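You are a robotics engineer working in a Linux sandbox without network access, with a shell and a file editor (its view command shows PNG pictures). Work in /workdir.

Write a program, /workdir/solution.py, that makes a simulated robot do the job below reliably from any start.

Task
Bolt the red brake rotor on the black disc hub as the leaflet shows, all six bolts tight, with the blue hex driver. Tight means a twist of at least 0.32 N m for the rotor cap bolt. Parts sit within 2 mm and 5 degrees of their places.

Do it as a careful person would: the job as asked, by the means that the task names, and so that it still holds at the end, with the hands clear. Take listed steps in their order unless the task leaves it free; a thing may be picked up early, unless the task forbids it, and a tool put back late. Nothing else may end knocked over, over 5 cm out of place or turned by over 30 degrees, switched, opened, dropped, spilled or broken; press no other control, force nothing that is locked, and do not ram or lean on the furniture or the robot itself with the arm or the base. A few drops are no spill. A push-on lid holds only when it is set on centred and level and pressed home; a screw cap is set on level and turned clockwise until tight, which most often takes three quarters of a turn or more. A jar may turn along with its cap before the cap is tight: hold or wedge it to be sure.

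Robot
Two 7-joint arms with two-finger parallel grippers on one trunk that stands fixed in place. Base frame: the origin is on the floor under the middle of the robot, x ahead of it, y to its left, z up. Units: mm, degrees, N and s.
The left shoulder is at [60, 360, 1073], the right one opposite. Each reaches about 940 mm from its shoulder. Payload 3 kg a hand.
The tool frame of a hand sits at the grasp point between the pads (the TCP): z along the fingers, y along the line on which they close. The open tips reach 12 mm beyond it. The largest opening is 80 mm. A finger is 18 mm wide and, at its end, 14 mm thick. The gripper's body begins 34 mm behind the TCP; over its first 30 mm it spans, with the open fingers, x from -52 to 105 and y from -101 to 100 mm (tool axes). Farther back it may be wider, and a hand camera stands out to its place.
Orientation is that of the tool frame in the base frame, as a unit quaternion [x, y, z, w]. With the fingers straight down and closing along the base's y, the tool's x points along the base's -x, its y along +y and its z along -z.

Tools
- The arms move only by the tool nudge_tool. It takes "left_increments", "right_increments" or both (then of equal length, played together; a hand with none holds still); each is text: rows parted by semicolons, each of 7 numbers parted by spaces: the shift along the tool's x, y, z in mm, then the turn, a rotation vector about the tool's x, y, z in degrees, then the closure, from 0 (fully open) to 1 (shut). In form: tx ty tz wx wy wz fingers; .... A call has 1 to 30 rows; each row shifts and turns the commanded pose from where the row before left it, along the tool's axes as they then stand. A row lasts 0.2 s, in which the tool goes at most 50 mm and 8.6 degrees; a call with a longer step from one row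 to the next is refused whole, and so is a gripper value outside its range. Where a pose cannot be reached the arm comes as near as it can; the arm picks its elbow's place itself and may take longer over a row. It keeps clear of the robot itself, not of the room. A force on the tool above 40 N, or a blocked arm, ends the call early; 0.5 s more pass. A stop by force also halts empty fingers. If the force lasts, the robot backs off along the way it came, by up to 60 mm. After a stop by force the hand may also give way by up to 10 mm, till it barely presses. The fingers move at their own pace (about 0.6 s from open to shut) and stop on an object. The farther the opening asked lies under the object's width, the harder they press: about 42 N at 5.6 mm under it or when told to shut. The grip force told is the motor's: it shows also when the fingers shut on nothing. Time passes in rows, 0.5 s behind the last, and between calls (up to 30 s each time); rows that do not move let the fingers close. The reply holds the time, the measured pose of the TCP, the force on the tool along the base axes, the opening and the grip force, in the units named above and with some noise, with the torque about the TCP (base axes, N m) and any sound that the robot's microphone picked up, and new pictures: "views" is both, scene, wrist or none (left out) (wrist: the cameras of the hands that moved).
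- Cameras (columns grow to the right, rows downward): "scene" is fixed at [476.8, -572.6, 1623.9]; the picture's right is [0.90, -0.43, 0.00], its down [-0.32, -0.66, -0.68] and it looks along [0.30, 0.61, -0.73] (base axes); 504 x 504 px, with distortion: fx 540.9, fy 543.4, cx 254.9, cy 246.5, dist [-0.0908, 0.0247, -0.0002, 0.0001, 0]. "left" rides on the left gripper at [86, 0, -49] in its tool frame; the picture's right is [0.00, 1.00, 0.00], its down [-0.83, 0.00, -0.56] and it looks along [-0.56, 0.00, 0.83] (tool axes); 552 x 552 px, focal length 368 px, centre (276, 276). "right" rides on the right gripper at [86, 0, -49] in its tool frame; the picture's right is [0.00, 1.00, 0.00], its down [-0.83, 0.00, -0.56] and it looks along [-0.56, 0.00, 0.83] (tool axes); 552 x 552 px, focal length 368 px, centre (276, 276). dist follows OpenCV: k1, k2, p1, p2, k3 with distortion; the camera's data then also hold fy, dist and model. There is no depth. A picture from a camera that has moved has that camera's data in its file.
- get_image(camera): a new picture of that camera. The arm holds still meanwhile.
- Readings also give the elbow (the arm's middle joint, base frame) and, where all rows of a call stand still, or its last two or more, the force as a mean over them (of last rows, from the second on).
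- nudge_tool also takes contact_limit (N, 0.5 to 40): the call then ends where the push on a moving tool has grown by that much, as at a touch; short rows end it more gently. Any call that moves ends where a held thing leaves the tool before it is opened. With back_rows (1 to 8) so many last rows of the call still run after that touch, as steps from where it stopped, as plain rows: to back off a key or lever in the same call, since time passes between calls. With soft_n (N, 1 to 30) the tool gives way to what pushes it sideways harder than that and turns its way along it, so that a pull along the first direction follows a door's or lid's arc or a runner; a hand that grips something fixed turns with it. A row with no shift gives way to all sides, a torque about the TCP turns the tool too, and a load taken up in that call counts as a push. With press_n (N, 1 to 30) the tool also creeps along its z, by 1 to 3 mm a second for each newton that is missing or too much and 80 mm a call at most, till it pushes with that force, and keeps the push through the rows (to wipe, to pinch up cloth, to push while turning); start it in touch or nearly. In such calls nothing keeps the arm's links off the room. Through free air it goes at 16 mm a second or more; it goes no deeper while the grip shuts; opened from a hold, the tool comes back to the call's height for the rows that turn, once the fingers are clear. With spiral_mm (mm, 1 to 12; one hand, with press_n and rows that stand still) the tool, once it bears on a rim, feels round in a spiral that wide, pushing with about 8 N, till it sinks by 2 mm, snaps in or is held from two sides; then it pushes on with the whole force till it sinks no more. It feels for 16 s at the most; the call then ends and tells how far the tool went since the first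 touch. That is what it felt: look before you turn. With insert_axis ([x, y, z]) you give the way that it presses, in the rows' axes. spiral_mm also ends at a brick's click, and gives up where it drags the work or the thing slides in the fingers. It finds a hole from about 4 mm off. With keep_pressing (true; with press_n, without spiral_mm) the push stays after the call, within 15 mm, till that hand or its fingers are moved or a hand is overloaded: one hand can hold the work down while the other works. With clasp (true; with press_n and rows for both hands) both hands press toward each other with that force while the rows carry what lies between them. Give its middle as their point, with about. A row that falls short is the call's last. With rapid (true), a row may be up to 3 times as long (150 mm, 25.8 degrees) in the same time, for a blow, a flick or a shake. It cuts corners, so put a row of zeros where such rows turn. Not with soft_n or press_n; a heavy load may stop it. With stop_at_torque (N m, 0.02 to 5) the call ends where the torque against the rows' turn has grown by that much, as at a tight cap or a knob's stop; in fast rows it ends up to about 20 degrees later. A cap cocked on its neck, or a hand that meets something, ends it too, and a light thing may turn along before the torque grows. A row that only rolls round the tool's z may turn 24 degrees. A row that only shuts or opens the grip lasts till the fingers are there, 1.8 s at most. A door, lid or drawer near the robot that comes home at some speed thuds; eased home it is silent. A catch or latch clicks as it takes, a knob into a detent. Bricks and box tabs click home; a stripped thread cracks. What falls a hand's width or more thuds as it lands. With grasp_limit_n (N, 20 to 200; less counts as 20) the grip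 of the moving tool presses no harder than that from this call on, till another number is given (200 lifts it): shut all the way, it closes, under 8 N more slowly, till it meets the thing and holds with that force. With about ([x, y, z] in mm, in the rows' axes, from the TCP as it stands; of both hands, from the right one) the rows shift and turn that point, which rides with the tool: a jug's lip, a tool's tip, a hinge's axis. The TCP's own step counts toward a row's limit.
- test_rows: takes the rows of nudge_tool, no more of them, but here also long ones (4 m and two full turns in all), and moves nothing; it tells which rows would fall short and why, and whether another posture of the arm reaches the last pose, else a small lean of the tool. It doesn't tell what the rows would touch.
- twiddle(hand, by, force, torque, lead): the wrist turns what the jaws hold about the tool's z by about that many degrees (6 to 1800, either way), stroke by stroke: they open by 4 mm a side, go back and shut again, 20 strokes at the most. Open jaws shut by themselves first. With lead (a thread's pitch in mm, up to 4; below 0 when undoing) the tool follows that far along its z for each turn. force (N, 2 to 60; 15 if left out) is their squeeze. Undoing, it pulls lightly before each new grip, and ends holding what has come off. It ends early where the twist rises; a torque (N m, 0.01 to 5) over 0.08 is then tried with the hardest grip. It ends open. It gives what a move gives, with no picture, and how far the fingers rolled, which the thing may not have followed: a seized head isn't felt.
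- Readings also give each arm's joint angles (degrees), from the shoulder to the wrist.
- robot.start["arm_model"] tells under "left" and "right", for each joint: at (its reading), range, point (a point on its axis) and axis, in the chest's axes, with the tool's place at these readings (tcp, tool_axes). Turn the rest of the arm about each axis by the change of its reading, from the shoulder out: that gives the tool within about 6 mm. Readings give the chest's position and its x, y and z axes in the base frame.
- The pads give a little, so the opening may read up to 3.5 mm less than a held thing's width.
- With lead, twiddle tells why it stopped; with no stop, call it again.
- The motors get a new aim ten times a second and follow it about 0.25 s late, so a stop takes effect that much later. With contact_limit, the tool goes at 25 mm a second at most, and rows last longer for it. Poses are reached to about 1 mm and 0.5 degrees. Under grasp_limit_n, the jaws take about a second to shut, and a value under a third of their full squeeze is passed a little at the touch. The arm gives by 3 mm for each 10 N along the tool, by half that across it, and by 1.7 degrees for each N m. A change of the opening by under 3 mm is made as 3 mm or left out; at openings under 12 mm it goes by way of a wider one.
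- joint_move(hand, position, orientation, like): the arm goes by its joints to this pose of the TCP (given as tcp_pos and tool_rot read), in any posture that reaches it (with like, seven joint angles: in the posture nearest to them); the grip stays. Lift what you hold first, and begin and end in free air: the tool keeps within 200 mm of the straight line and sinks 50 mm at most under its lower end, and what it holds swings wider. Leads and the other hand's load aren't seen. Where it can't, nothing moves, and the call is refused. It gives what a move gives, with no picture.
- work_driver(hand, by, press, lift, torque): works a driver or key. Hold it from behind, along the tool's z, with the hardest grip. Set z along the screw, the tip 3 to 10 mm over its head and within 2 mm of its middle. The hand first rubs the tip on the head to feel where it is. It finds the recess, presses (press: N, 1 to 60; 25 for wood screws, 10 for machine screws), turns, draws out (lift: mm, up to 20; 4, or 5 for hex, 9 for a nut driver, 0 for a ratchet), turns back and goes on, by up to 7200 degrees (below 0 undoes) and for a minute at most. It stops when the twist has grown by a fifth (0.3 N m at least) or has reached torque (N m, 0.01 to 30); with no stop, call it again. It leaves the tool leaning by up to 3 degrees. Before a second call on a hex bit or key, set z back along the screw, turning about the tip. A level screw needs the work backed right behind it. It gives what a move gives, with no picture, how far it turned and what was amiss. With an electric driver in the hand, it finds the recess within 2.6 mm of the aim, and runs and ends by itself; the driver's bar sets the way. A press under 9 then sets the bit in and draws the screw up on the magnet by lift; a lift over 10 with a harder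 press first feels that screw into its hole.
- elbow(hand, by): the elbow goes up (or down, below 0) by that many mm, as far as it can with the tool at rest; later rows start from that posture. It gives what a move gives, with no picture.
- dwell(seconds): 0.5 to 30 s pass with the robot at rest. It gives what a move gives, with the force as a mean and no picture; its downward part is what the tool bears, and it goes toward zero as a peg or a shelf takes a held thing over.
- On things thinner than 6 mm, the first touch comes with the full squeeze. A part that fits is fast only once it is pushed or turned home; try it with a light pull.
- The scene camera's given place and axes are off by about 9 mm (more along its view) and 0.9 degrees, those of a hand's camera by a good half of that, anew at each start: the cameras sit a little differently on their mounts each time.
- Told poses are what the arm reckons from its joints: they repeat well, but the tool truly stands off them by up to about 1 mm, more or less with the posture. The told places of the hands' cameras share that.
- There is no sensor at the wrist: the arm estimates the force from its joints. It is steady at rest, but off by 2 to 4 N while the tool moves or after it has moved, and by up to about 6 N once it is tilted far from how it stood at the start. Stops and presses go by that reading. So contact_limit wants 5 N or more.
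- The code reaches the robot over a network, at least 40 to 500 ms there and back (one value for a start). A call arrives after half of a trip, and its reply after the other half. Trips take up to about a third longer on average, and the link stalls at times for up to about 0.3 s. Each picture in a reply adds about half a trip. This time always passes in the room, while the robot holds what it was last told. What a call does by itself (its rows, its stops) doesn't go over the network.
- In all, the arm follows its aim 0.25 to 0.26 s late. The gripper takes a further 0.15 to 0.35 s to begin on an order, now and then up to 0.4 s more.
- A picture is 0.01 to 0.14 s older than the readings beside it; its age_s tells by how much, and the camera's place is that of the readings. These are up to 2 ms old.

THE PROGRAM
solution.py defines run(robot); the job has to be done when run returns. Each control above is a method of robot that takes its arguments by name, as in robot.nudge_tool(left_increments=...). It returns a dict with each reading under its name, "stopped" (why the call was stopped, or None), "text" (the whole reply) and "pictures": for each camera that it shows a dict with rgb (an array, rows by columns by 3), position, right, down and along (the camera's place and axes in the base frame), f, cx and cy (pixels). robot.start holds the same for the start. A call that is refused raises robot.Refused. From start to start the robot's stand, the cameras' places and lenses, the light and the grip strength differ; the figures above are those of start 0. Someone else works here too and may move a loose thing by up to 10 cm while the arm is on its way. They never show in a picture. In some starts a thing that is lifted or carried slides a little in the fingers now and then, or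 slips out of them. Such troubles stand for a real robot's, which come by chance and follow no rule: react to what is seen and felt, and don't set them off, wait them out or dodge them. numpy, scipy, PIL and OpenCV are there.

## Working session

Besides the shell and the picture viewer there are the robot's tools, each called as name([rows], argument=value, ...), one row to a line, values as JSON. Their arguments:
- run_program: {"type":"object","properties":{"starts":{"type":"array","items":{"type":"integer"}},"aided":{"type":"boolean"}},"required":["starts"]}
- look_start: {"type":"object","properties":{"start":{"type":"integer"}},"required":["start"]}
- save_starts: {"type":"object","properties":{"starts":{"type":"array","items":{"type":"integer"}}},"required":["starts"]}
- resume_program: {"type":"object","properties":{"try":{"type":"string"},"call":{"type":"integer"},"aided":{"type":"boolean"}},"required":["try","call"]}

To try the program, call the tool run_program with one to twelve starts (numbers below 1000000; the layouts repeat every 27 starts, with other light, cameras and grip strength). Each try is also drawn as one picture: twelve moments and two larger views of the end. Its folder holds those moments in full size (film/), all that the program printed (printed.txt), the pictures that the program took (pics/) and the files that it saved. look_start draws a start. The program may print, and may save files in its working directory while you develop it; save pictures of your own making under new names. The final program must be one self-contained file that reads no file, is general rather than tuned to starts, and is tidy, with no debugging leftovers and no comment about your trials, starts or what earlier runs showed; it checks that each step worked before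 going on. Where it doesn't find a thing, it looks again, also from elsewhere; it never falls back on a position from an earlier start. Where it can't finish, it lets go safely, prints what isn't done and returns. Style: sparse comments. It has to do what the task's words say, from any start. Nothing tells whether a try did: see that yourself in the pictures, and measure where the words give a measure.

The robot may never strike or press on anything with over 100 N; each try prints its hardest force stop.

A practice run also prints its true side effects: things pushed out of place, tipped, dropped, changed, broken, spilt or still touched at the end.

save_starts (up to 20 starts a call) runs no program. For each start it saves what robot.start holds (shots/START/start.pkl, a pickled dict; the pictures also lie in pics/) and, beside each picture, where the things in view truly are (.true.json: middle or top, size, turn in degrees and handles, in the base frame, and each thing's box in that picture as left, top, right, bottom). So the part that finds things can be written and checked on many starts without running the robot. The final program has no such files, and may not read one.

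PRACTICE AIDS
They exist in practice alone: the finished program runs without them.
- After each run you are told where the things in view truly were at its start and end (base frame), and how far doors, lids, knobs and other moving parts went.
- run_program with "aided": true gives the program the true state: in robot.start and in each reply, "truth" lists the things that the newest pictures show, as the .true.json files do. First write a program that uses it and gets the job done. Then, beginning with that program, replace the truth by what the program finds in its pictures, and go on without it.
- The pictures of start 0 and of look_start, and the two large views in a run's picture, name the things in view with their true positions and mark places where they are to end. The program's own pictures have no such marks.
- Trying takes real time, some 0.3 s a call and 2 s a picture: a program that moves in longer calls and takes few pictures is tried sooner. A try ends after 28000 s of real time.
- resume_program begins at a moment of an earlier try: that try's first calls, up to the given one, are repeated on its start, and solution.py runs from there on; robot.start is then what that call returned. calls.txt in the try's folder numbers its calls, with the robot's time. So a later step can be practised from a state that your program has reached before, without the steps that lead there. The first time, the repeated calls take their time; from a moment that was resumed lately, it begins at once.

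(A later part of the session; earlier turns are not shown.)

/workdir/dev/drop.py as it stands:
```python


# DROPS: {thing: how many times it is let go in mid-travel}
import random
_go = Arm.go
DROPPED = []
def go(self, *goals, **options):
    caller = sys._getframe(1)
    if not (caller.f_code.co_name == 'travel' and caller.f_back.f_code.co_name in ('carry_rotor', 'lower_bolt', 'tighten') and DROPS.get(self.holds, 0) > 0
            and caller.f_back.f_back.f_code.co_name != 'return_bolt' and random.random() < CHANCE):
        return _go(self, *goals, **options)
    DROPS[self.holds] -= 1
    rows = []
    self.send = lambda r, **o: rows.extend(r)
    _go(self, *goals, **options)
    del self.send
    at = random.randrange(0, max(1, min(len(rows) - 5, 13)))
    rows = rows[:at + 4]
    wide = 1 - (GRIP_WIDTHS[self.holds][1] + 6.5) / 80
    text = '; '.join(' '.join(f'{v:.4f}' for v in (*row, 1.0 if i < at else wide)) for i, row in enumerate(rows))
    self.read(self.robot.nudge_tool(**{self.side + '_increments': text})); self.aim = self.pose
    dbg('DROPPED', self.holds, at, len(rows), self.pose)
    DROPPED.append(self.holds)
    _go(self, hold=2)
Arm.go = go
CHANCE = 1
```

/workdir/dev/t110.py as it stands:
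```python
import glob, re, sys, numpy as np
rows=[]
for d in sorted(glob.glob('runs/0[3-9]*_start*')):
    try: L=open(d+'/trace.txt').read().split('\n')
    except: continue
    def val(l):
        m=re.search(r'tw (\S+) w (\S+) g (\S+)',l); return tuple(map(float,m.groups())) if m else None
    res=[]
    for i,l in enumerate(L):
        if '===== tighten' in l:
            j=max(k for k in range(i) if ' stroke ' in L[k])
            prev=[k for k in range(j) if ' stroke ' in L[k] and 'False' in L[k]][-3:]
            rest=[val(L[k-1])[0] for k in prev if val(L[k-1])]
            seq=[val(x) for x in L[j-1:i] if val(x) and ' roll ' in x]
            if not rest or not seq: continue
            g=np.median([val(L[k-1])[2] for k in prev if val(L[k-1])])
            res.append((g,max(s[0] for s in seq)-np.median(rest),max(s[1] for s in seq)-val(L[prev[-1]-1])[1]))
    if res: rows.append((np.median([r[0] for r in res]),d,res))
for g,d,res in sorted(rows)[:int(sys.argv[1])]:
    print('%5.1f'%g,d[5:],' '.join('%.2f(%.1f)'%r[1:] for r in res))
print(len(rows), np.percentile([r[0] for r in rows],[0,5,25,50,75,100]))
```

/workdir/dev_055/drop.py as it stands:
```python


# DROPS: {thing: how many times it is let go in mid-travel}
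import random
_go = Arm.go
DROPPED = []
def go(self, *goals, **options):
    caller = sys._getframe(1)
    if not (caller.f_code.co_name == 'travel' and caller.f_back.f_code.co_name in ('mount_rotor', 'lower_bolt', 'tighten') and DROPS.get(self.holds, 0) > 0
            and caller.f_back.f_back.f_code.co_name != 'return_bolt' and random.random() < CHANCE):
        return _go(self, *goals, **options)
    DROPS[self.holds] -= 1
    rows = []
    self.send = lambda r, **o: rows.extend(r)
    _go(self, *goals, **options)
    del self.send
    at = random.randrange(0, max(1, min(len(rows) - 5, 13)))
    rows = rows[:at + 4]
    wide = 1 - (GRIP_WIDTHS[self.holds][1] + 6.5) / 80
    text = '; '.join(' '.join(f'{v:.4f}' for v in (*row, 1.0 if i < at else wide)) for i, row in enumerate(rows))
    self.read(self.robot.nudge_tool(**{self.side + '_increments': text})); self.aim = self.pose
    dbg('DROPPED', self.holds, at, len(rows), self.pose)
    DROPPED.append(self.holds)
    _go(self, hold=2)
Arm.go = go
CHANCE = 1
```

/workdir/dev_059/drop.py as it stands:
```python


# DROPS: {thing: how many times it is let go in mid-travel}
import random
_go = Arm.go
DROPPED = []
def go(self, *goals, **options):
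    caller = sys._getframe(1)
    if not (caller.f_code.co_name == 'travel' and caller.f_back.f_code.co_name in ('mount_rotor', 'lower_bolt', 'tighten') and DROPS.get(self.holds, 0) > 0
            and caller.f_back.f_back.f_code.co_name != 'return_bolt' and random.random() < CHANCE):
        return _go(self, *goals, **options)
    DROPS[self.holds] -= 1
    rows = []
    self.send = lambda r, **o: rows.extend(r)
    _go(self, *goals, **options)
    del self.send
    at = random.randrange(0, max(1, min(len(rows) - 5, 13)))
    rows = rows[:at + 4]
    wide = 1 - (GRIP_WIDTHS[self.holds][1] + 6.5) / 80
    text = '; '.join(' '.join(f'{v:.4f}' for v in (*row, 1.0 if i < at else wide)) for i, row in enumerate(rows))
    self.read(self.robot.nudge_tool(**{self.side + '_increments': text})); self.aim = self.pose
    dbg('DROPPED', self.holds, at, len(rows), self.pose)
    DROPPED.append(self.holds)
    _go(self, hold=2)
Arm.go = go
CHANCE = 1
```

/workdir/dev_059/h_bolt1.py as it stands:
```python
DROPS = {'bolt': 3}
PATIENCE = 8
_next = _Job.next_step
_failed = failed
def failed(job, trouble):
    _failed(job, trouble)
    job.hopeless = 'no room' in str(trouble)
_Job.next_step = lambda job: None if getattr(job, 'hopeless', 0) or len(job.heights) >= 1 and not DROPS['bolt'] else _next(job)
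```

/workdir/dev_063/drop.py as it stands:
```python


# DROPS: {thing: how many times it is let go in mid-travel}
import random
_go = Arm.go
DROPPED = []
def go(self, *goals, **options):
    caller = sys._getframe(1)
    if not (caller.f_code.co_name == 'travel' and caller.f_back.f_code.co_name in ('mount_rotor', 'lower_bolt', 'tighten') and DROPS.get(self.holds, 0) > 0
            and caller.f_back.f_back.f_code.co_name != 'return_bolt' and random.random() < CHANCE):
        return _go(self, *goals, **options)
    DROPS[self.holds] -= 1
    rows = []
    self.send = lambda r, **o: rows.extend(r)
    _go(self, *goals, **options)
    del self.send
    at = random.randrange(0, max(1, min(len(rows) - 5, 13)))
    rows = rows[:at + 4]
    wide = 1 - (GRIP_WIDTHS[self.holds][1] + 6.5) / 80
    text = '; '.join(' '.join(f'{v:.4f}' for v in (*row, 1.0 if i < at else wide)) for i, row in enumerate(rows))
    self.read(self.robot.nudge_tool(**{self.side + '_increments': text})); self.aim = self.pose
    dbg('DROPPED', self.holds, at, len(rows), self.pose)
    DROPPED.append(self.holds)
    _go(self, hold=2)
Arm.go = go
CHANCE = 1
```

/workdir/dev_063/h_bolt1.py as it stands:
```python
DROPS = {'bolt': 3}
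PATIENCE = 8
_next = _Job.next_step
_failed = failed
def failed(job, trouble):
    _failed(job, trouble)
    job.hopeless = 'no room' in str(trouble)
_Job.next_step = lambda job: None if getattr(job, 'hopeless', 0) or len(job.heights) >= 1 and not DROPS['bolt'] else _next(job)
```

```bash
cd /workdir && cat >> dev/t110.py <<'EOF'
A=np.array([r for g,d,res in rows for r in res])
for lo,hi in ((0,.05),(.05,.35),(.35,.45),(.45,.65),(.65,.9),(.9,3)):
    for glo,ghi in ((0,26),(26,34),(34,50)):
        m=(A[:,2]>lo-1e-6)&(A[:,2]<=hi)&(A[:,0]>glo)&(A[:,0]<=ghi)
        if m.sum(): print(lo,hi,'grip',glo,ghi,'n',m.sum(),'growth %.2f sd %.2f  lever %.1f mm'%(A[m,1].mean(),A[m,1].std(),1000*(A[m,1]/A[m,0]).mean()))
print(np.sort(A[:,1])[-10:])
EOF
python3 dev/t110.py 0; grep -h "passed its limit" runs/05[3-9]*/trace.txt runs/06*/trace.txt | cut -c1-150
```

```text
70 [20.1    21.     26.2    32.575  38.9375 45.2   ]
0 0.05 grip 26 34 n 1 growth 0.70 sd 0.00  lever 24.6 mm
0 0.05 grip 34 50 n 20 growth 0.76 sd 0.12  lever 19.0 mm
0.05 0.35 grip 0 26 n 17 growth 0.47 sd 0.11  lever 20.8 mm
0.05 0.35 grip 26 34 n 39 growth 0.58 sd 0.11  lever 19.3 mm
0.05 0.35 grip 34 50 n 43 growth 0.74 sd 0.11  lever 18.6 mm
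0.35 0.45 grip 0 26 n 26 growth 0.51 sd 0.10  lever 21.9 mm
0.35 0.45 grip 26 34 n 19 growth 0.53 sd 0.09  lever 18.9 mm
0.35 0.45 grip 34 50 n 29 growth 0.74 sd 0.11  lever 18.6 mm
0.45 0.65 grip 0 26 n 29 growth 0.51 sd 0.11  lever 22.4 mm
0.45 0.65 grip 26 34 n 28 growth 0.59 sd 0.08  lever 20.0 mm
0.45 0.65 grip 34 50 n 42 growth 0.71 sd 0.10  lever 19.0 mm
0.65 0.9 grip 0 26 n 23 growth 0.47 sd 0.08  lever 21.0 mm
0.65 0.9 grip 26 34 n 13 growth 0.62 sd 0.10  lever 20.8 mm
0.65 0.9 grip 34 50 n 45 growth 0.74 sd 0.10  lever 18.9 mm
0.9 3 grip 0 26 n 10 growth 0.49 sd 0.08  lever 22.9 mm
0.9 3 grip 26 34 n 6 growth 0.72 sd 0.09  lever 23.9 mm
0.9 3 grip 34 50 n 14 growth 0.76 sd 0.13  lever 19.7 mm
[0.93 0.94 0.94 0.95 0.96 0.97 1.   1.03 1.07 1.09]
  57  107.5     r go 1 <688.20 -1.00 900.10 y-155.96 t41.18> e [0. 0. 0.] f [-0.10 6.10 3.60] tw -0.11 w 54.40 g 31.30 stopped in row 1 (right hand): 
  57  107.5 ##### TROUBLE the right hand was stopped in row 1 (right hand): the force on the tool passed its limit at 40 N (the readings are from afte
 151  314.6     r go 1 <643.80 -45.20 839.40 y-47.11 t13.82> e [0. 0. 0.] f [-2.10 -1.50 13.40] tw -0.17 w 4.50 g 1.00 stopped in row 1 (right hand): 
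 151  314.6 ##### TROUBLE the right hand was stopped in row 1 (right hand): the force on the tool passed its limit at 40 N (the readings are from afte
  83  157.7     r go 11 <590.70 -220.60 839.10 y-169.79 t0.11> e [0. 0. 0.] f [-0.50 -0.80 2.50] tw 0.13 w 13.70 g 0.10 stopped in row 9 (right hand):
 154  331.9     r go 11 <689.80 -219.60 839.40 y-170.13 t0.23> e [0. 0. 0.] f [-0.20 2.20 0.10] tw 0.04 w 13.90 g 0.00 stopped in row 7 (right hand): 
 196  412.4     r go 7 <689.50 -163.40 839.10 y139.50 t0.00> e [0. 0. 0.] f [-1.80 1.50 1.30] tw 0.16 w 13.50 g 0.10 stopped in row 5 (right hand): th
 329  723.1     r go 16 <734.60 -189.40 845.30 y149.87 t14.99> e [0. 0. 0.] f [-3.60 -0.40 0.10] tw 0.16 w 3.00 g 40.40 stopped in row 16 (right hand)
 329  723.1 ##### TROUBLE the right hand was stopped in row 16 (right hand): the force on the tool passed its limit at 40 N (the readings are from aft
 335  651.6     r go 1 <740.90 -221.90 832.40 y121.08 t0.67> e [0. 0. 0.] f [-0.30 0.60 1.10] tw 0.17 w 13.80 g 0.20 stopped in row 1 (right hand): th
 335  651.6 ##### TROUBLE the right hand was stopped in row 1 (right hand): the force on the tool passed its limit at 46 N (the readings are from afte
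 388  749.7     r go 1 <739.80 -129.70 842.20 y-69.90 t8.09> e [0. 0. 0.] f [0.30 0.70 0.50] tw 0.18 w 6.10 g 32.90 stopped in row 1 (right hand): the
 388  749.7 ##### TROUBLE the right hand was stopped in row 1 (right hand): the force on the tool passed its limit at 40 N (the readings are from afte
 341  705.2     r go 15 <737.30 -6.90 951.10 y-92.76 t0.26> e [0. 0. 0.] f [0.20 -0.70 0.50] tw 0.10 w 6.90 g 29.70 stopped in row 8 (right hand): the
1391 2751.2     r go 1 <666.50 -247.50 822.50 y-90.00 t9.41> e [0. 0. 0.] f [-4.20 -1.40 6.30] tw 0.10 w 14.50 g 0.00 stopped in row 1 (right hand): t
1391 2751.2 ##### TROUBLE the right hand was stopped in row 1 (right hand): the force on the tool passed its limit at 40 N (the readings are from afte
1439 2834.2     r go 1 <667.30 -247.40 822.60 y-90.08 t10.06> e [0. 0. 0.] f [-1.00 0.50 4.60] tw 0.14 w 9.80 g 0.00 stopped in row 1 (right hand): th
1439 2834.2 ##### TROUBLE the right hand was stopped in row 1 (right hand): the force on the tool passed its limit at 40 N (the readings are from afte
1487 2916.2     r go 1 <668.60 -247.30 822.70 y-90.32 t9.49> e [0. 0. 0.] f [0.60 -0.30 4.10] tw -0.05 w 10.00 g 1.90 stopped in row 1 (right hand): t
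1487 2916.2 ##### TROUBLE the right hand was stopped in row 1 (right hand): the force on the tool passed its limit at 40 N (the readings are from afte
1535 2998.5     r go 1 <669.30 -246.90 822.80 y-90.40 t9.82> e [0. 0. 0.] f [-0.80 1.10 1.60] tw 0.02 w 8.80 g 3.80 stopped in row 1 (right hand): the
1535 2998.5 ##### TROUBLE the right hand was stopped in row 1 (right hand): the force on the tool passed its limit at 40 N (the readings are from afte
 243  455.8     r go 1 <610.40 -244.90 821.70 y-86.92 t0.11> e [0. 0. 0.] f [1.70 -0.60 1.40] tw 0.04 w 3.10 g 38.60 stopped in row 1 (right hand): th
 243  455.8 ##### TROUBLE the right hand was stopped in row 1 (right hand): the force on the tool passed its limit at 40 N (the readings are from afte
 291  541.9     r go 1 <611.20 -245.10 823.60 y-87.24 t9.91> e [0. 0. 0.] f [1.60 -0.70 1.10] tw -0.00 w 27.50 g 0.00 stopped in row 1 (right hand): t
 291  541.9 ##### TROUBLE the right hand was stopped in row 1 (right hand): the force on the tool passed its limit at 40 N (the readings are from afte
 126  213.9     r go 11 <638.60 -213.00 839.90 y139.76 t0.11> e [0. 0. 0.] f [0.00 -0.10 -2.10] tw 0.03 w 13.10 g 0.10 stopped in row 8 (right hand): 
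```

```bash
cd /workdir && for r in 041 046 050 055 056 059 066; do for d in runs/${r}_start*; do t=$(grep -E "TROUBLE" $d/trace.txt | sed -E 's/^ *([0-9]+) +[0-9.]+ ##### TROUBLE the /\1:/' | cut -c1-48 | head -5 | tr '\n' ';'); [ -n "$t" ] && echo "${d##*/} $t"; done; done | cut -c1-260
```

```text
041_start129 388:bolt does not enter its hole;
046_start160  545 1207.6 ##### TROUBLE row 3 steps farther th;
046_start163 329:bolt is not where it should be;361:bolt is not where it should be;393:bolt is not where it should be;425:bolt is not where it should be;457:bolt is not where it should be;
046_start164 348:bolt is not where it should be;
046_start167 36:hub is not where it should be;
046_start168 36:hub is not where it should be;
046_start169 120:bolt is not in the fingers;152:bolt is not where it should be;184:bolt is not where it should be;216:bolt is not where it should be;248:bolt is not where it should be;
046_start171 314:bolt is not where it should be;346:bolt is not where it should be;378:bolt is not where it should be;410:bolt is not where it should be;442:bolt is not where it should be;
050_start172 56:fingers do not come free of the hub;131:rotor does not come to rest on the hub;
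055_start174 159:driver is not in the fingers;197:driver was not found;235:driver was not found;273:driver was not found;311:driver was not found;
055_start175 68:rotor is not in the fingers;219:driver is not in the fingers;672:driver is not in the fingers;966:fallen part is not in the fingers;1614:fallen part is not in the fingers;
055_start176 157:driver is not in the fingers;235:fallen part is not in the fingers;
055_start177 174:driver is not in the fingers;212:driver was not found;250:driver was not found;288:driver was not found;326:driver was not found;
055_start178 69:rotor is not in the fingers;221:driver is not in the fingers;329:right hand was stopped in row 16 (right hand;466:fallen part is not in the fingers;788:fallen part is not in the fingers;
055_start179 147:driver is not in the fingers;
055_start180 162:driver is not in the fingers;
055_start181 148:driver is not in the fingers;
055_start182 163:driver is not in the fingers;201:driver was not found;239:driver was not found;277:driver was not found;315:driver was not found;
055_start183 54:fingers do not come free of the hub;220:driver is not in the fingers;335:right hand was stopped in row 1 (right hand);435:fallen part is not in the fingers;569:fallen part is not in the fingers;
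055_start184 147:driver is not in the fingers;206:fallen part is not in the fingers;618:bolt does not enter its hole;694:bolt does not enter its hole;
055_start185 165:driver is not in the fingers;203:driver was not found;241:driver was not found;279:driver was not found;317:driver was not found;
056_start201 430:driver has slid in the fingers;
056_start202 158:driver is not in the fingers;416:bolt is not in the fingers;
056_start204 70:rotor is not in the fingers;120:rotor is not where it should be;482:bolt is not in the fingers; 534 1134.0 ##### TROUBLE there is no room for t; 586 1269.2 ##### TROUBLE there is no room for t;
056_start205 241:driver has slid in the fingers;272:driver does not enter its block;303:driver does not enter its block;334:driver does not enter its block;365:driver does not enter its block;
056_start207 68:rotor is not in the fingers;
056_start209 388:right hand was stopped in row 1 (right hand);
059_start213 174:driver has slid in the fingers;
059_start214 145:bolt is not where it should be; 198  341.5 ##### TROUBLE there is no room for t; 251  433.5 ##### TROUBLE there is no room for t; 304  525.2 ##### TROUBLE there is no room for t; 357  617.6 ##### TROUBLE there is no room for t;
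059_start215 172:driver is not in the fingers;665:driver is not in the fingers;785:fallen part is not in the fingers;1172:driver was not found;1320:fallen part is not in the fingers;
059_start219 318:bolt is not in the fingers;422:fallen part is not in the fingers;440:rotor was not found;458:rotor was not found;476:rotor was not found;
066_start228 155:driver has slid in the fingers;
066_start233 53:rotor is not in the fingers;108:rotor is not in the fingers;517:driver is not in the fingers;
```

```bash
cd /workdir && ./build.sh dev/drop.py dev/h_bolt1.py
```

```text
1858 solution.py
```

run_program(starts=[184,185,186,187,188,189,190,191,192,193,194,195], aided=true)

```text
start 184: the program ran to its end; ended at 1587 s after 525 calls; force stops 1, the hardest at 40 N; side effects: none; picture: runs/067_start184/film.png
truly, at the start (base frame, mm): red brake rotor middle [710.0, 140.0, 838.0], turned -70.0 degrees; rotor cap bolt middle [640.0, -130.0, 825.0], turned -90.0 degrees; rotor cap bolt middle [640.0, -158.0, 825.0], turned -90.0 degrees; rotor cap bolt middle [640.0, -186.0, 825.0], turned -90.0 degrees; rotor cap bolt middle [640.0, -214.0, 825.0], turned -90.0 degrees; rotor cap bolt middle [640.0, -242.0, 825.0], turned -90.0 degrees; rotor cap bolt middle [640.0, -270.0, 825.0], turned -90.0 degrees; blue hex driver middle [750.0, -220.0, 871.0], turned -90.0 degrees
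truly, at the end (base frame, mm): red brake rotor middle [736.0, -30.0, 931.0], turned -89.0 degrees; rotor cap bolt middle [641.0, -130.0, 825.0], turned -90.0 degrees; rotor cap bolt middle [641.0, -158.0, 825.0], turned -90.0 degrees; rotor cap bolt middle [641.0, -186.0, 825.0], turned -90.0 degrees; rotor cap bolt middle [641.0, -214.0, 825.0], turned -90.0 degrees; rotor cap bolt middle [641.0, -242.0, 825.0], turned -90.0 degrees; rotor cap bolt middle [718.0, -182.0, 812.0], turned 92.0 degrees; green star driver middle [680.0, 429.0, 806.0], turned -90.0 degrees
start_bolt: the bolt is not in the fingers
at call 90 193.3
recover_bolt: there is no room for the hand where the part has fallen
at call 519 1545.0
Not done: 0 of the 6 bolts are in and 0 are tight.

start 185: the program ran to its end; ended at 1723 s after 830 calls; force stops 0; side effects: disc bolt on the floor; picture: runs/067_start185/film.png
truly, at the start (base frame, mm): red brake rotor middle [810.0, 140.0, 838.0], turned -70.0 degrees; rotor cap bolt middle [740.0, -130.0, 825.0], turned -90.0 degrees; rotor cap bolt middle [740.0, -158.0, 825.0], turned -90.0 degrees; rotor cap bolt middle [740.0, -186.0, 825.0], turned -90.0 degrees; rotor cap bolt middle [740.0, -214.0, 825.0], turned -90.0 degrees; rotor cap bolt middle [740.0, -242.0, 825.0], turned -90.0 degrees; rotor cap bolt middle [740.0, -270.0, 825.0], turned -90.0 degrees; rotor job board middle [790.0, -30.0, 824.0], turned -90.0 degrees; black disc hub middle [835.0, -30.0, 877.0], turned -90.0 degrees; green star driver middle [780.0, 429.0, 806.0], turned -90.0 degrees; blue hex driver middle [850.0, -220.0, 871.0], turned -90.0 degrees
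truly, at the end (base frame, mm): red brake rotor middle [704.0, -3.0, 931.0], turned -91.0 degrees; rotor cap bolt middle [740.0, -130.0, 825.0], turned -90.0 degrees; rotor cap bolt middle [740.0, -158.0, 825.0], turned -90.0 degrees; rotor cap bolt middle [740.0, -186.0, 825.0], turned -90.0 degrees; rotor cap bolt middle [740.0, -214.0, 825.0], turned -90.0 degrees; rotor cap bolt middle [740.0, -242.0, 825.0], turned -90.0 degrees; rotor cap bolt middle [767.0, -436.0, 3.0], turned 99.0 degrees
start_bolt: the bolt is not in the fingers
at call 107 195.6
recover_bolt: a bolt was not found
at call 212 411.9
recover_bolt: a bolt was not found
at call 317 637.1
recover_bolt: a bolt was not found
at call 422 862.6
recover_bolt: a bolt was not found
at call 527 1087.5
recover_bolt: a bolt was not found
at call 614 1264.7
recover_bolt: a bolt was not found
at call 718 1486.5
recover_bolt: a bolt was not found
at call 824 1710.0
Not done: 0 of the 6 bolts are in and 0 are tight.

start 186: the program ran to its end; ended at 544 s after 271 calls; force stops 0; side effects: none; picture: runs/067_start186/film.png
truly, at the start (base frame, mm): red brake rotor middle [760.0, 190.0, 838.0], turned -70.0 degrees; rotor cap bolt middle [690.0, -80.0, 825.0], turned -90.0 degrees; rotor cap bolt middle [690.0, -108.0, 825.0], turned -90.0 degrees; rotor cap bolt middle [690.0, -136.0, 825.0], turned -90.0 degrees; rotor cap bolt middle [690.0, -164.0, 825.0], turned -90.0 degrees; rotor cap bolt middle [690.0, -192.0, 825.0], turned -90.0 degrees; rotor cap bolt middle [690.0, -220.0, 825.0], turned -90.0 degrees; black disc hub middle [785.0, 20.0, 877.0], turned -90.0 degrees; rotor job board middle [740.0, 20.0, 824.0], turned -90.0 degrees; blue hex driver middle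 [800.0, -170.0, 871.0], turned -90.0 degrees; green star driver middle [730.0, 479.0, 806.0], turned -90.0 degrees
truly, at the end (base frame, mm): red brake rotor middle [651.0, 48.0, 931.0], turned -90.0 degrees; rotor cap bolt middle [690.0, -80.0, 825.0], turned -90.0 degrees; rotor cap bolt middle [690.0, -108.0, 825.0], turned -90.0 degrees; rotor cap bolt middle [690.0, -136.0, 825.0], turned -90.0 degrees; rotor cap bolt middle [690.0, -164.0, 825.0], turned -90.0 degrees; rotor cap bolt middle [690.0, -192.0, 825.0], turned -90.0 degrees; rotor cap bolt middle [681.0, -166.0, 825.0], turned -119.0 degrees
truly, parts that move: mountain bike axle turns from 0 (shut) to 360 (open) degrees: -0 at the start, -0 to -0 on the way, -0 at the end
start_bolt: the bolt is not in the fingers
at call 108 202.3
start_bolt: the bolt is not in the fingers
at call 212 407.2
recover_bolt: there is no room for the hand where the part has fallen
at call 265 503.9
Not done: 0 of the 6 bolts are in and 0 are tight.

start 187: the program ran to its end; ended at 1337 s after 676 calls; force stops 0; side effects: none; picture: runs/067_start187/film.png
truly, at the start (base frame, mm): red brake rotor middle [810.0, 140.0, 838.0], turned -70.0 degrees; rotor cap bolt middle [740.0, -130.0, 825.0], turned -90.0 degrees; rotor cap bolt middle [740.0, -158.0, 825.0], turned -90.0 degrees; rotor cap bolt middle [740.0, -186.0, 825.0], turned -90.0 degrees; rotor cap bolt middle [740.0, -214.0, 825.0], turned -90.0 degrees; rotor cap bolt middle [740.0, -242.0, 825.0], turned -90.0 degrees; rotor cap bolt middle [740.0, -270.0, 825.0], turned -90.0 degrees; rotor job board middle [790.0, -30.0, 824.0], turned -90.0 degrees; black disc hub middle [835.0, -30.0, 877.0], turned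 -90.0 degrees; green star driver middle [780.0, 429.0, 806.0], turned -90.0 degrees; blue hex driver middle [850.0, -220.0, 871.0], turned -90.0 degrees
truly, at the end (base frame, mm): red brake rotor middle [694.0, 2.0, 931.0], turned -86.0 degrees; rotor cap bolt middle [740.0, -130.0, 825.0], turned -90.0 degrees; rotor cap bolt middle [740.0, -158.0, 825.0], turned -90.0 degrees; rotor cap bolt middle [740.0, -186.0, 825.0], turned -90.0 degrees; rotor cap bolt middle [740.0, -214.0, 825.0], turned -90.0 degrees; rotor cap bolt middle [740.0, -242.0, 825.0], turned -90.0 degrees; rotor cap bolt middle [695.0, -21.0, 936.0], turned 76.0 degrees
move_hub: the fingers do not come free of the hub
at call 56 101.6
start_bolt: the bolt is not in the fingers
at call 154 260.5
start_bolt: the bolt is not in the fingers
at call 202 335.7
start_bolt: the bolt is not in the fingers
at call 503 995.1
Not done: 1 of the 6 bolts are in and 0 are tight.

start 188: the program ran to its end; ended at 389 s after 203 calls; force stops 0; side effects: none; picture: runs/067_start188/film.png
truly, at the start (base frame, mm): red brake rotor middle [760.0, 190.0, 838.0], turned -70.0 degrees; rotor cap bolt middle [690.0, -80.0, 825.0], turned -90.0 degrees; rotor cap bolt middle [690.0, -108.0, 825.0], turned -90.0 degrees; rotor cap bolt middle [690.0, -136.0, 825.0], turned -90.0 degrees; rotor cap bolt middle [690.0, -164.0, 825.0], turned -90.0 degrees; rotor cap bolt middle [690.0, -192.0, 825.0], turned -90.0 degrees; rotor cap bolt middle [690.0, -220.0, 825.0], turned -90.0 degrees; blue hex driver middle [800.0, -170.0, 871.0], turned -90.0 degrees; rotor leaflet middle [960.0, -230.0, 933.0], turned -90.0 degrees; rotor job board middle [740.0, 20.0, 824.0], turned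 -90.0 degrees; black disc hub middle [785.0, 20.0, 877.0], turned -90.0 degrees; green star driver middle [730.0, 479.0, 806.0], turned -90.0 degrees
truly, at the end (base frame, mm): red brake rotor middle [650.0, 47.0, 931.0], turned -90.0 degrees; rotor cap bolt middle [690.0, -80.0, 825.0], turned -90.0 degrees; rotor cap bolt middle [690.0, -108.0, 825.0], turned -90.0 degrees; rotor cap bolt middle [690.0, -136.0, 825.0], turned -90.0 degrees; rotor cap bolt middle [690.0, -164.0, 825.0], turned -90.0 degrees; rotor cap bolt middle [690.0, -192.0, 825.0], turned -90.0 degrees; rotor cap bolt middle [677.0, -133.0, 812.0], turned -128.0 degrees
truly, parts that move: mountain bike axle turns from 0 (shut) to 360 (open) degrees: -0 at the start, -0 to -0 on the way, -0 at the end
start_bolt: the bolt is not in the fingers
at call 107 183.1
recover_bolt: there is no room for the hand where the part has fallen
at call 197 352.3
Not done: 0 of the 6 bolts are in and 0 are tight.

start 189: the program ran to its end; ended at 834 s after 430 calls; force stops 0; side effects: none; picture: runs/067_start189/film.png
truly, at the start (base frame, mm): red brake rotor middle [760.0, 240.0, 838.0], turned -70.0 degrees; rotor cap bolt middle [690.0, -30.0, 825.0], turned -90.0 degrees; rotor cap bolt middle [690.0, -58.0, 825.0], turned -90.0 degrees; rotor cap bolt middle [690.0, -86.0, 825.0], turned -90.0 degrees; rotor cap bolt middle [690.0, -114.0, 825.0], turned -90.0 degrees; rotor cap bolt middle [690.0, -142.0, 825.0], turned -90.0 degrees; rotor cap bolt middle [690.0, -170.0, 825.0], turned -90.0 degrees; blue hex driver middle [800.0, -120.0, 871.0], turned -90.0 degrees; rotor job board middle [740.0, 70.0, 824.0], turned -90.0 degrees; black disc hub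 middle [785.0, 70.0, 877.0], turned -90.0 degrees
truly, at the end (base frame, mm): red brake rotor middle [652.0, 97.0, 931.0], turned -89.0 degrees; rotor cap bolt middle [690.0, -30.0, 825.0], turned -90.0 degrees; rotor cap bolt middle [690.0, -58.0, 825.0], turned -90.0 degrees; rotor cap bolt middle [690.0, -86.0, 825.0], turned -90.0 degrees; rotor cap bolt middle [690.0, -114.0, 825.0], turned -90.0 degrees; rotor cap bolt middle [690.0, -142.0, 825.0], turned -90.0 degrees; rotor cap bolt middle [651.0, 75.0, 936.0], turned 83.0 degrees
start_bolt: the bolt is not in the fingers
at call 109 200.2
start_bolt: the bolt is not in the fingers
at call 157 277.9
start_bolt: the bolt is not in the fingers
at call 370 740.0
Not done: 1 of the 6 bolts are in and 0 are tight.

start 190: the program ran to its end; ended at 11340 s after 4327 calls; force stops 0; side effects: none; picture: runs/067_start190/film.png
truly, at the start (base frame, mm): red brake rotor middle [660.0, 190.0, 838.0], turned -70.0 degrees; rotor cap bolt middle [590.0, -80.0, 825.0], turned -90.0 degrees; rotor cap bolt middle [590.0, -108.0, 825.0], turned -90.0 degrees; rotor cap bolt middle [590.0, -136.0, 825.0], turned -90.0 degrees; rotor cap bolt middle [590.0, -164.0, 825.0], turned -90.0 degrees; rotor cap bolt middle [590.0, -192.0, 825.0], turned -90.0 degrees; rotor cap bolt middle [590.0, -220.0, 825.0], turned -90.0 degrees; blue hex driver middle [700.0, -170.0, 871.0], turned -90.0 degrees; green star driver middle [630.0, 479.0, 806.0], turned -90.0 degrees; black disc hub middle [685.0, 20.0, 877.0], turned -90.0 degrees; rotor job board middle [640.0, 20.0, 824.0], turned -90.0 degrees; rotor leaflet middle [860.0, -230.0, 933.0], turned -90.0 degrees
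truly, at the end (base frame, mm): red brake rotor middle [685.0, 20.0, 931.0], turned -90.0 degrees; rotor cap bolt middle [590.0, -80.0, 825.0], turned -90.0 degrees; rotor cap bolt middle [590.0, -108.0, 825.0], turned -90.0 degrees; rotor cap bolt middle [590.0, -136.0, 825.0], turned -90.0 degrees; rotor cap bolt middle [590.0, -164.0, 825.0], turned -90.0 degrees; rotor cap bolt middle [590.0, -192.0, 825.0], turned -90.0 degrees; rotor cap bolt middle [621.0, -306.0, 806.0], turned -44.0 degrees; green star driver middle [630.0, 479.0, 806.0], turned -90.0 degrees; blue hex driver middle [700.0, -170.0, 871.0], turned -90.0 degrees
start_bolt: the bolt is not in the fingers
at call 90 164.4
start_bolt: the bolt is not in the fingers
at call 182 343.8
recover_bolt: the fallen part is not in the fingers
at call 522 1222.0
Not done: 0 of the 6 bolts are in and 0 are tight.

start 191: the program ran to its end; ended at 321 s after 165 calls; force stops 0; side effects: none; picture: runs/067_start191/film.png
truly, at the start (base frame, mm): red brake rotor middle [710.0, 190.0, 838.0], turned -70.0 degrees; rotor cap bolt middle [640.0, -80.0, 825.0], turned -90.0 degrees; rotor cap bolt middle [640.0, -108.0, 825.0], turned -90.0 degrees; rotor cap bolt middle [640.0, -136.0, 825.0], turned -90.0 degrees; rotor cap bolt middle [640.0, -164.0, 825.0], turned -90.0 degrees; rotor cap bolt middle [640.0, -192.0, 825.0], turned -90.0 degrees; rotor cap bolt middle [640.0, -220.0, 825.0], turned -90.0 degrees; green star driver middle [680.0, 479.0, 806.0], turned -90.0 degrees; black disc hub middle [735.0, 20.0, 877.0], turned -90.0 degrees; blue hex driver middle [750.0, -170.0, 871.0], turned -90.0 degrees; rotor job board middle [690.0, 20.0, 824.0], turned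 -90.0 degrees; tyre lever middle [799.0, 552.0, 803.0], turned -86.0 degrees
truly, at the end (base frame, mm): red brake rotor middle [699.0, 35.0, 931.0], turned -90.0 degrees; rotor cap bolt middle [640.0, -80.0, 825.0], turned -90.0 degrees; rotor cap bolt middle [640.0, -108.0, 825.0], turned -90.0 degrees; rotor cap bolt middle [640.0, -136.0, 825.0], turned -90.0 degrees; rotor cap bolt middle [640.0, -164.0, 825.0], turned -90.0 degrees; rotor cap bolt middle [640.0, -192.0, 825.0], turned -90.0 degrees; rotor cap bolt middle [680.0, -52.0, 815.0], turned -34.0 degrees; green star driver middle [680.0, 479.0, 806.0], turned -90.0 degrees
start_bolt: the bolt is not in the fingers
at call 106 189.4
recover_bolt: there is no room for the hand where the part has fallen
at call 159 281.7
Not done: 0 of the 6 bolts are in and 0 are tight.

start 192: the program ran to its end; ended at 1189 s after 620 calls; force stops 0; side effects: none; picture: runs/067_start192/film.png
truly, at the start (base frame, mm): red brake rotor middle [710.0, 140.0, 838.0], turned -70.0 degrees; rotor cap bolt middle [640.0, -130.0, 825.0], turned -90.0 degrees; rotor cap bolt middle [640.0, -158.0, 825.0], turned -90.0 degrees; rotor cap bolt middle [640.0, -186.0, 825.0], turned -90.0 degrees; rotor cap bolt middle [640.0, -214.0, 825.0], turned -90.0 degrees; rotor cap bolt middle [640.0, -242.0, 825.0], turned -90.0 degrees; rotor cap bolt middle [640.0, -270.0, 825.0], turned -90.0 degrees; black disc hub middle [735.0, -30.0, 877.0], turned -90.0 degrees; rotor job board middle [690.0, -30.0, 824.0], turned -90.0 degrees; blue hex driver middle [750.0, -220.0, 871.0], turned -90.0 degrees; green star driver middle [680.0, 429.0, 806.0], turned -90.0 degrees
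truly, at the end (base frame, mm): red brake rotor middle [736.0, -30.0, 931.0], turned -90.0 degrees; rotor cap bolt middle [640.0, -130.0, 825.0], turned -90.0 degrees; rotor cap bolt middle [640.0, -158.0, 825.0], turned -90.0 degrees; rotor cap bolt middle [640.0, -186.0, 825.0], turned -90.0 degrees; rotor cap bolt middle [640.0, -214.0, 825.0], turned -90.0 degrees; rotor cap bolt middle [640.0, -242.0, 825.0], turned -90.0 degrees; rotor cap bolt middle [734.0, -52.0, 936.0], turned 81.0 degrees; green star driver middle [680.0, 429.0, 806.0], turned -90.0 degrees
truly, parts that move: mountain bike axle turns from 0 (shut) to 360 (open) degrees: -0 at the start, -0 to -0 on the way, -0 at the end
start_bolt: the bolt is not in the fingers
at call 90 149.2
start_bolt: the bolt is not in the fingers
at call 182 307.9
recover_bolt: the fallen part is not in the fingers
at call 280 507.3
start_bolt: the bolt is not in the fingers
at call 478 914.0
Not done: 1 of the 6 bolts are in and 0 are tight.

start 193: the program ran to its end; ended at 1052 s after 525 calls; force stops 0; side effects: none; picture: runs/067_start193/film.png
truly, at the start (base frame, mm): red brake rotor middle [810.0, 140.0, 838.0], turned -70.0 degrees; rotor cap bolt middle [740.0, -130.0, 825.0], turned -90.0 degrees; rotor cap bolt middle [740.0, -158.0, 825.0], turned -90.0 degrees; rotor cap bolt middle [740.0, -186.0, 825.0], turned -90.0 degrees; rotor cap bolt middle [740.0, -214.0, 825.0], turned -90.0 degrees; rotor cap bolt middle [740.0, -242.0, 825.0], turned -90.0 degrees; rotor cap bolt middle [740.0, -270.0, 825.0], turned -90.0 degrees; blue hex driver middle [850.0, -220.0, 871.0], turned -90.0 degrees; rotor job board middle [790.0, -30.0, 824.0], turned -90.0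 degrees; black disc hub middle [835.0, -30.0, 877.0], turned -90.0 degrees
truly, at the end (base frame, mm): red brake rotor middle [705.0, -1.0, 931.0], turned -89.0 degrees; rotor cap bolt middle [740.0, -130.0, 825.0], turned -90.0 degrees; rotor cap bolt middle [740.0, -158.0, 825.0], turned -90.0 degrees; rotor cap bolt middle [740.0, -186.0, 825.0], turned -90.0 degrees; rotor cap bolt middle [740.0, -214.0, 825.0], turned -90.0 degrees; rotor cap bolt middle [740.0, -242.0, 825.0], turned -90.0 degrees; rotor cap bolt middle [704.0, -23.0, 936.0], turned -126.0 degrees
start_bolt: the bolt is not in the fingers
at call 106 209.1
start_bolt: the bolt is not in the fingers
at call 265 536.7
start_bolt: the bolt is not in the fingers
at call 355 704.5
Not done: 1 of the 6 bolts are in and 0 are tight.

start 194: the program ran to its end; ended at 768 s after 413 calls; force stops 0; side effects: none; picture: runs/067_start194/film.png
truly, at the start (base frame, mm): red brake rotor middle [760.0, 190.0, 838.0], turned -70.0 degrees; rotor cap bolt middle [690.0, -80.0, 825.0], turned -90.0 degrees; rotor cap bolt middle [690.0, -108.0, 825.0], turned -90.0 degrees; rotor cap bolt middle [690.0, -136.0, 825.0], turned -90.0 degrees; rotor cap bolt middle [690.0, -164.0, 825.0], turned -90.0 degrees; rotor cap bolt middle [690.0, -192.0, 825.0], turned -90.0 degrees; rotor cap bolt middle [690.0, -220.0, 825.0], turned -90.0 degrees; blue hex driver middle [800.0, -170.0, 871.0], turned -90.0 degrees; green star driver middle [730.0, 479.0, 806.0], turned -90.0 degrees; rotor job board middle [740.0, 20.0, 824.0], turned -90.0 degrees; black disc hub middle [785.0, 20.0, 877.0], turned -90.0 degrees
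truly, at the end (base frame, mm): red brake rotor middle [651.0, 46.0, 931.0], turned -90.0 degrees; rotor cap bolt middle [690.0, -80.0, 825.0], turned -90.0 degrees; rotor cap bolt middle [690.0, -108.0, 825.0], turned -90.0 degrees; rotor cap bolt middle [690.0, -136.0, 825.0], turned -90.0 degrees; rotor cap bolt middle [690.0, -164.0, 825.0], turned -90.0 degrees; rotor cap bolt middle [690.0, -192.0, 825.0], turned -90.0 degrees; rotor cap bolt middle [678.0, -133.0, 813.0], turned -176.0 degrees
truly, parts that move: mountain bike axle turns from 0 (shut) to 360 (open) degrees: -0 at the start, -0 to -0 on the way, -0 at the end
start_bolt: the bolt is not in the fingers
at call 108 194.5
start_bolt: the bolt is not in the fingers
at call 164 285.5
take_bolt: the rack was not felt where it was seen
at call 230 393.1
take_bolt: the rack was not felt where it was seen
at call 272 461.4
start_bolt: the bolt is not in the fingers
at call 320 541.7
recover_bolt: there is no room for the hand where the part has fallen
at call 407 730.8
Not done: 0 of the 6 bolts are in and 0 are tight.

start 195: the program ran to its end; ended at 1920 s after 865 calls; force stops 1, the hardest at 40 N; side effects: none; picture: runs/067_start195/film.png
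truly, at the start (base frame, mm): red brake rotor middle [760.0, 240.0, 838.0], turned -70.0 degrees; rotor cap bolt middle [690.0, -30.0, 825.0], turned -90.0 degrees; rotor cap bolt middle [690.0, -58.0, 825.0], turned -90.0 degrees; rotor cap bolt middle [690.0, -86.0, 825.0], turned -90.0 degrees; rotor cap bolt middle [690.0, -114.0, 825.0], turned -90.0 degrees; rotor cap bolt middle [690.0, -142.0, 825.0], turned -90.0 degrees; rotor cap bolt middle [690.0, -170.0, 825.0], turned -90.0 degrees; blue hex driver middle [800.0, -120.0, 871.0], turned -90.0 degrees; black disc hub middle [785.0, 70.0, 877.0], turned -90.0 degrees; rotor job board middle [740.0, 70.0, 824.0], turned -90.0 degrees
truly, at the end (base frame, mm): red brake rotor middle [653.0, 96.0, 931.0], turned -90.0 degrees; rotor cap bolt middle [690.0, -30.0, 825.0], turned -90.0 degrees; rotor cap bolt middle [690.0, -58.0, 825.0], turned -90.0 degrees; rotor cap bolt middle [690.0, -86.0, 825.0], turned -90.0 degrees; rotor cap bolt middle [690.0, -114.0, 825.0], turned -90.0 degrees; rotor cap bolt middle [690.0, -142.0, 825.0], turned -90.0 degrees; rotor cap bolt middle [708.0, -327.0, 803.0], turned -160.0 degrees
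start_bolt: the bolt is not in the fingers
at call 107 232.0
start_bolt: the bolt is not in the fingers
at call 197 411.8
start_bolt: the bolt is not in the fingers
at call 288 591.6
recover_bolt: a bolt was not found
at call 529 1200.7
recover_bolt: a bolt was not found
at call 607 1364.1
recover_bolt: a bolt was not found
at call 694 1554.9
recover_bolt: a bolt was not found
at call 781 1741.6
recover_bolt: a bolt was not found
at call 859 1905.3
Not done: 0 of the 6 bolts are in and 0 are tight.
```

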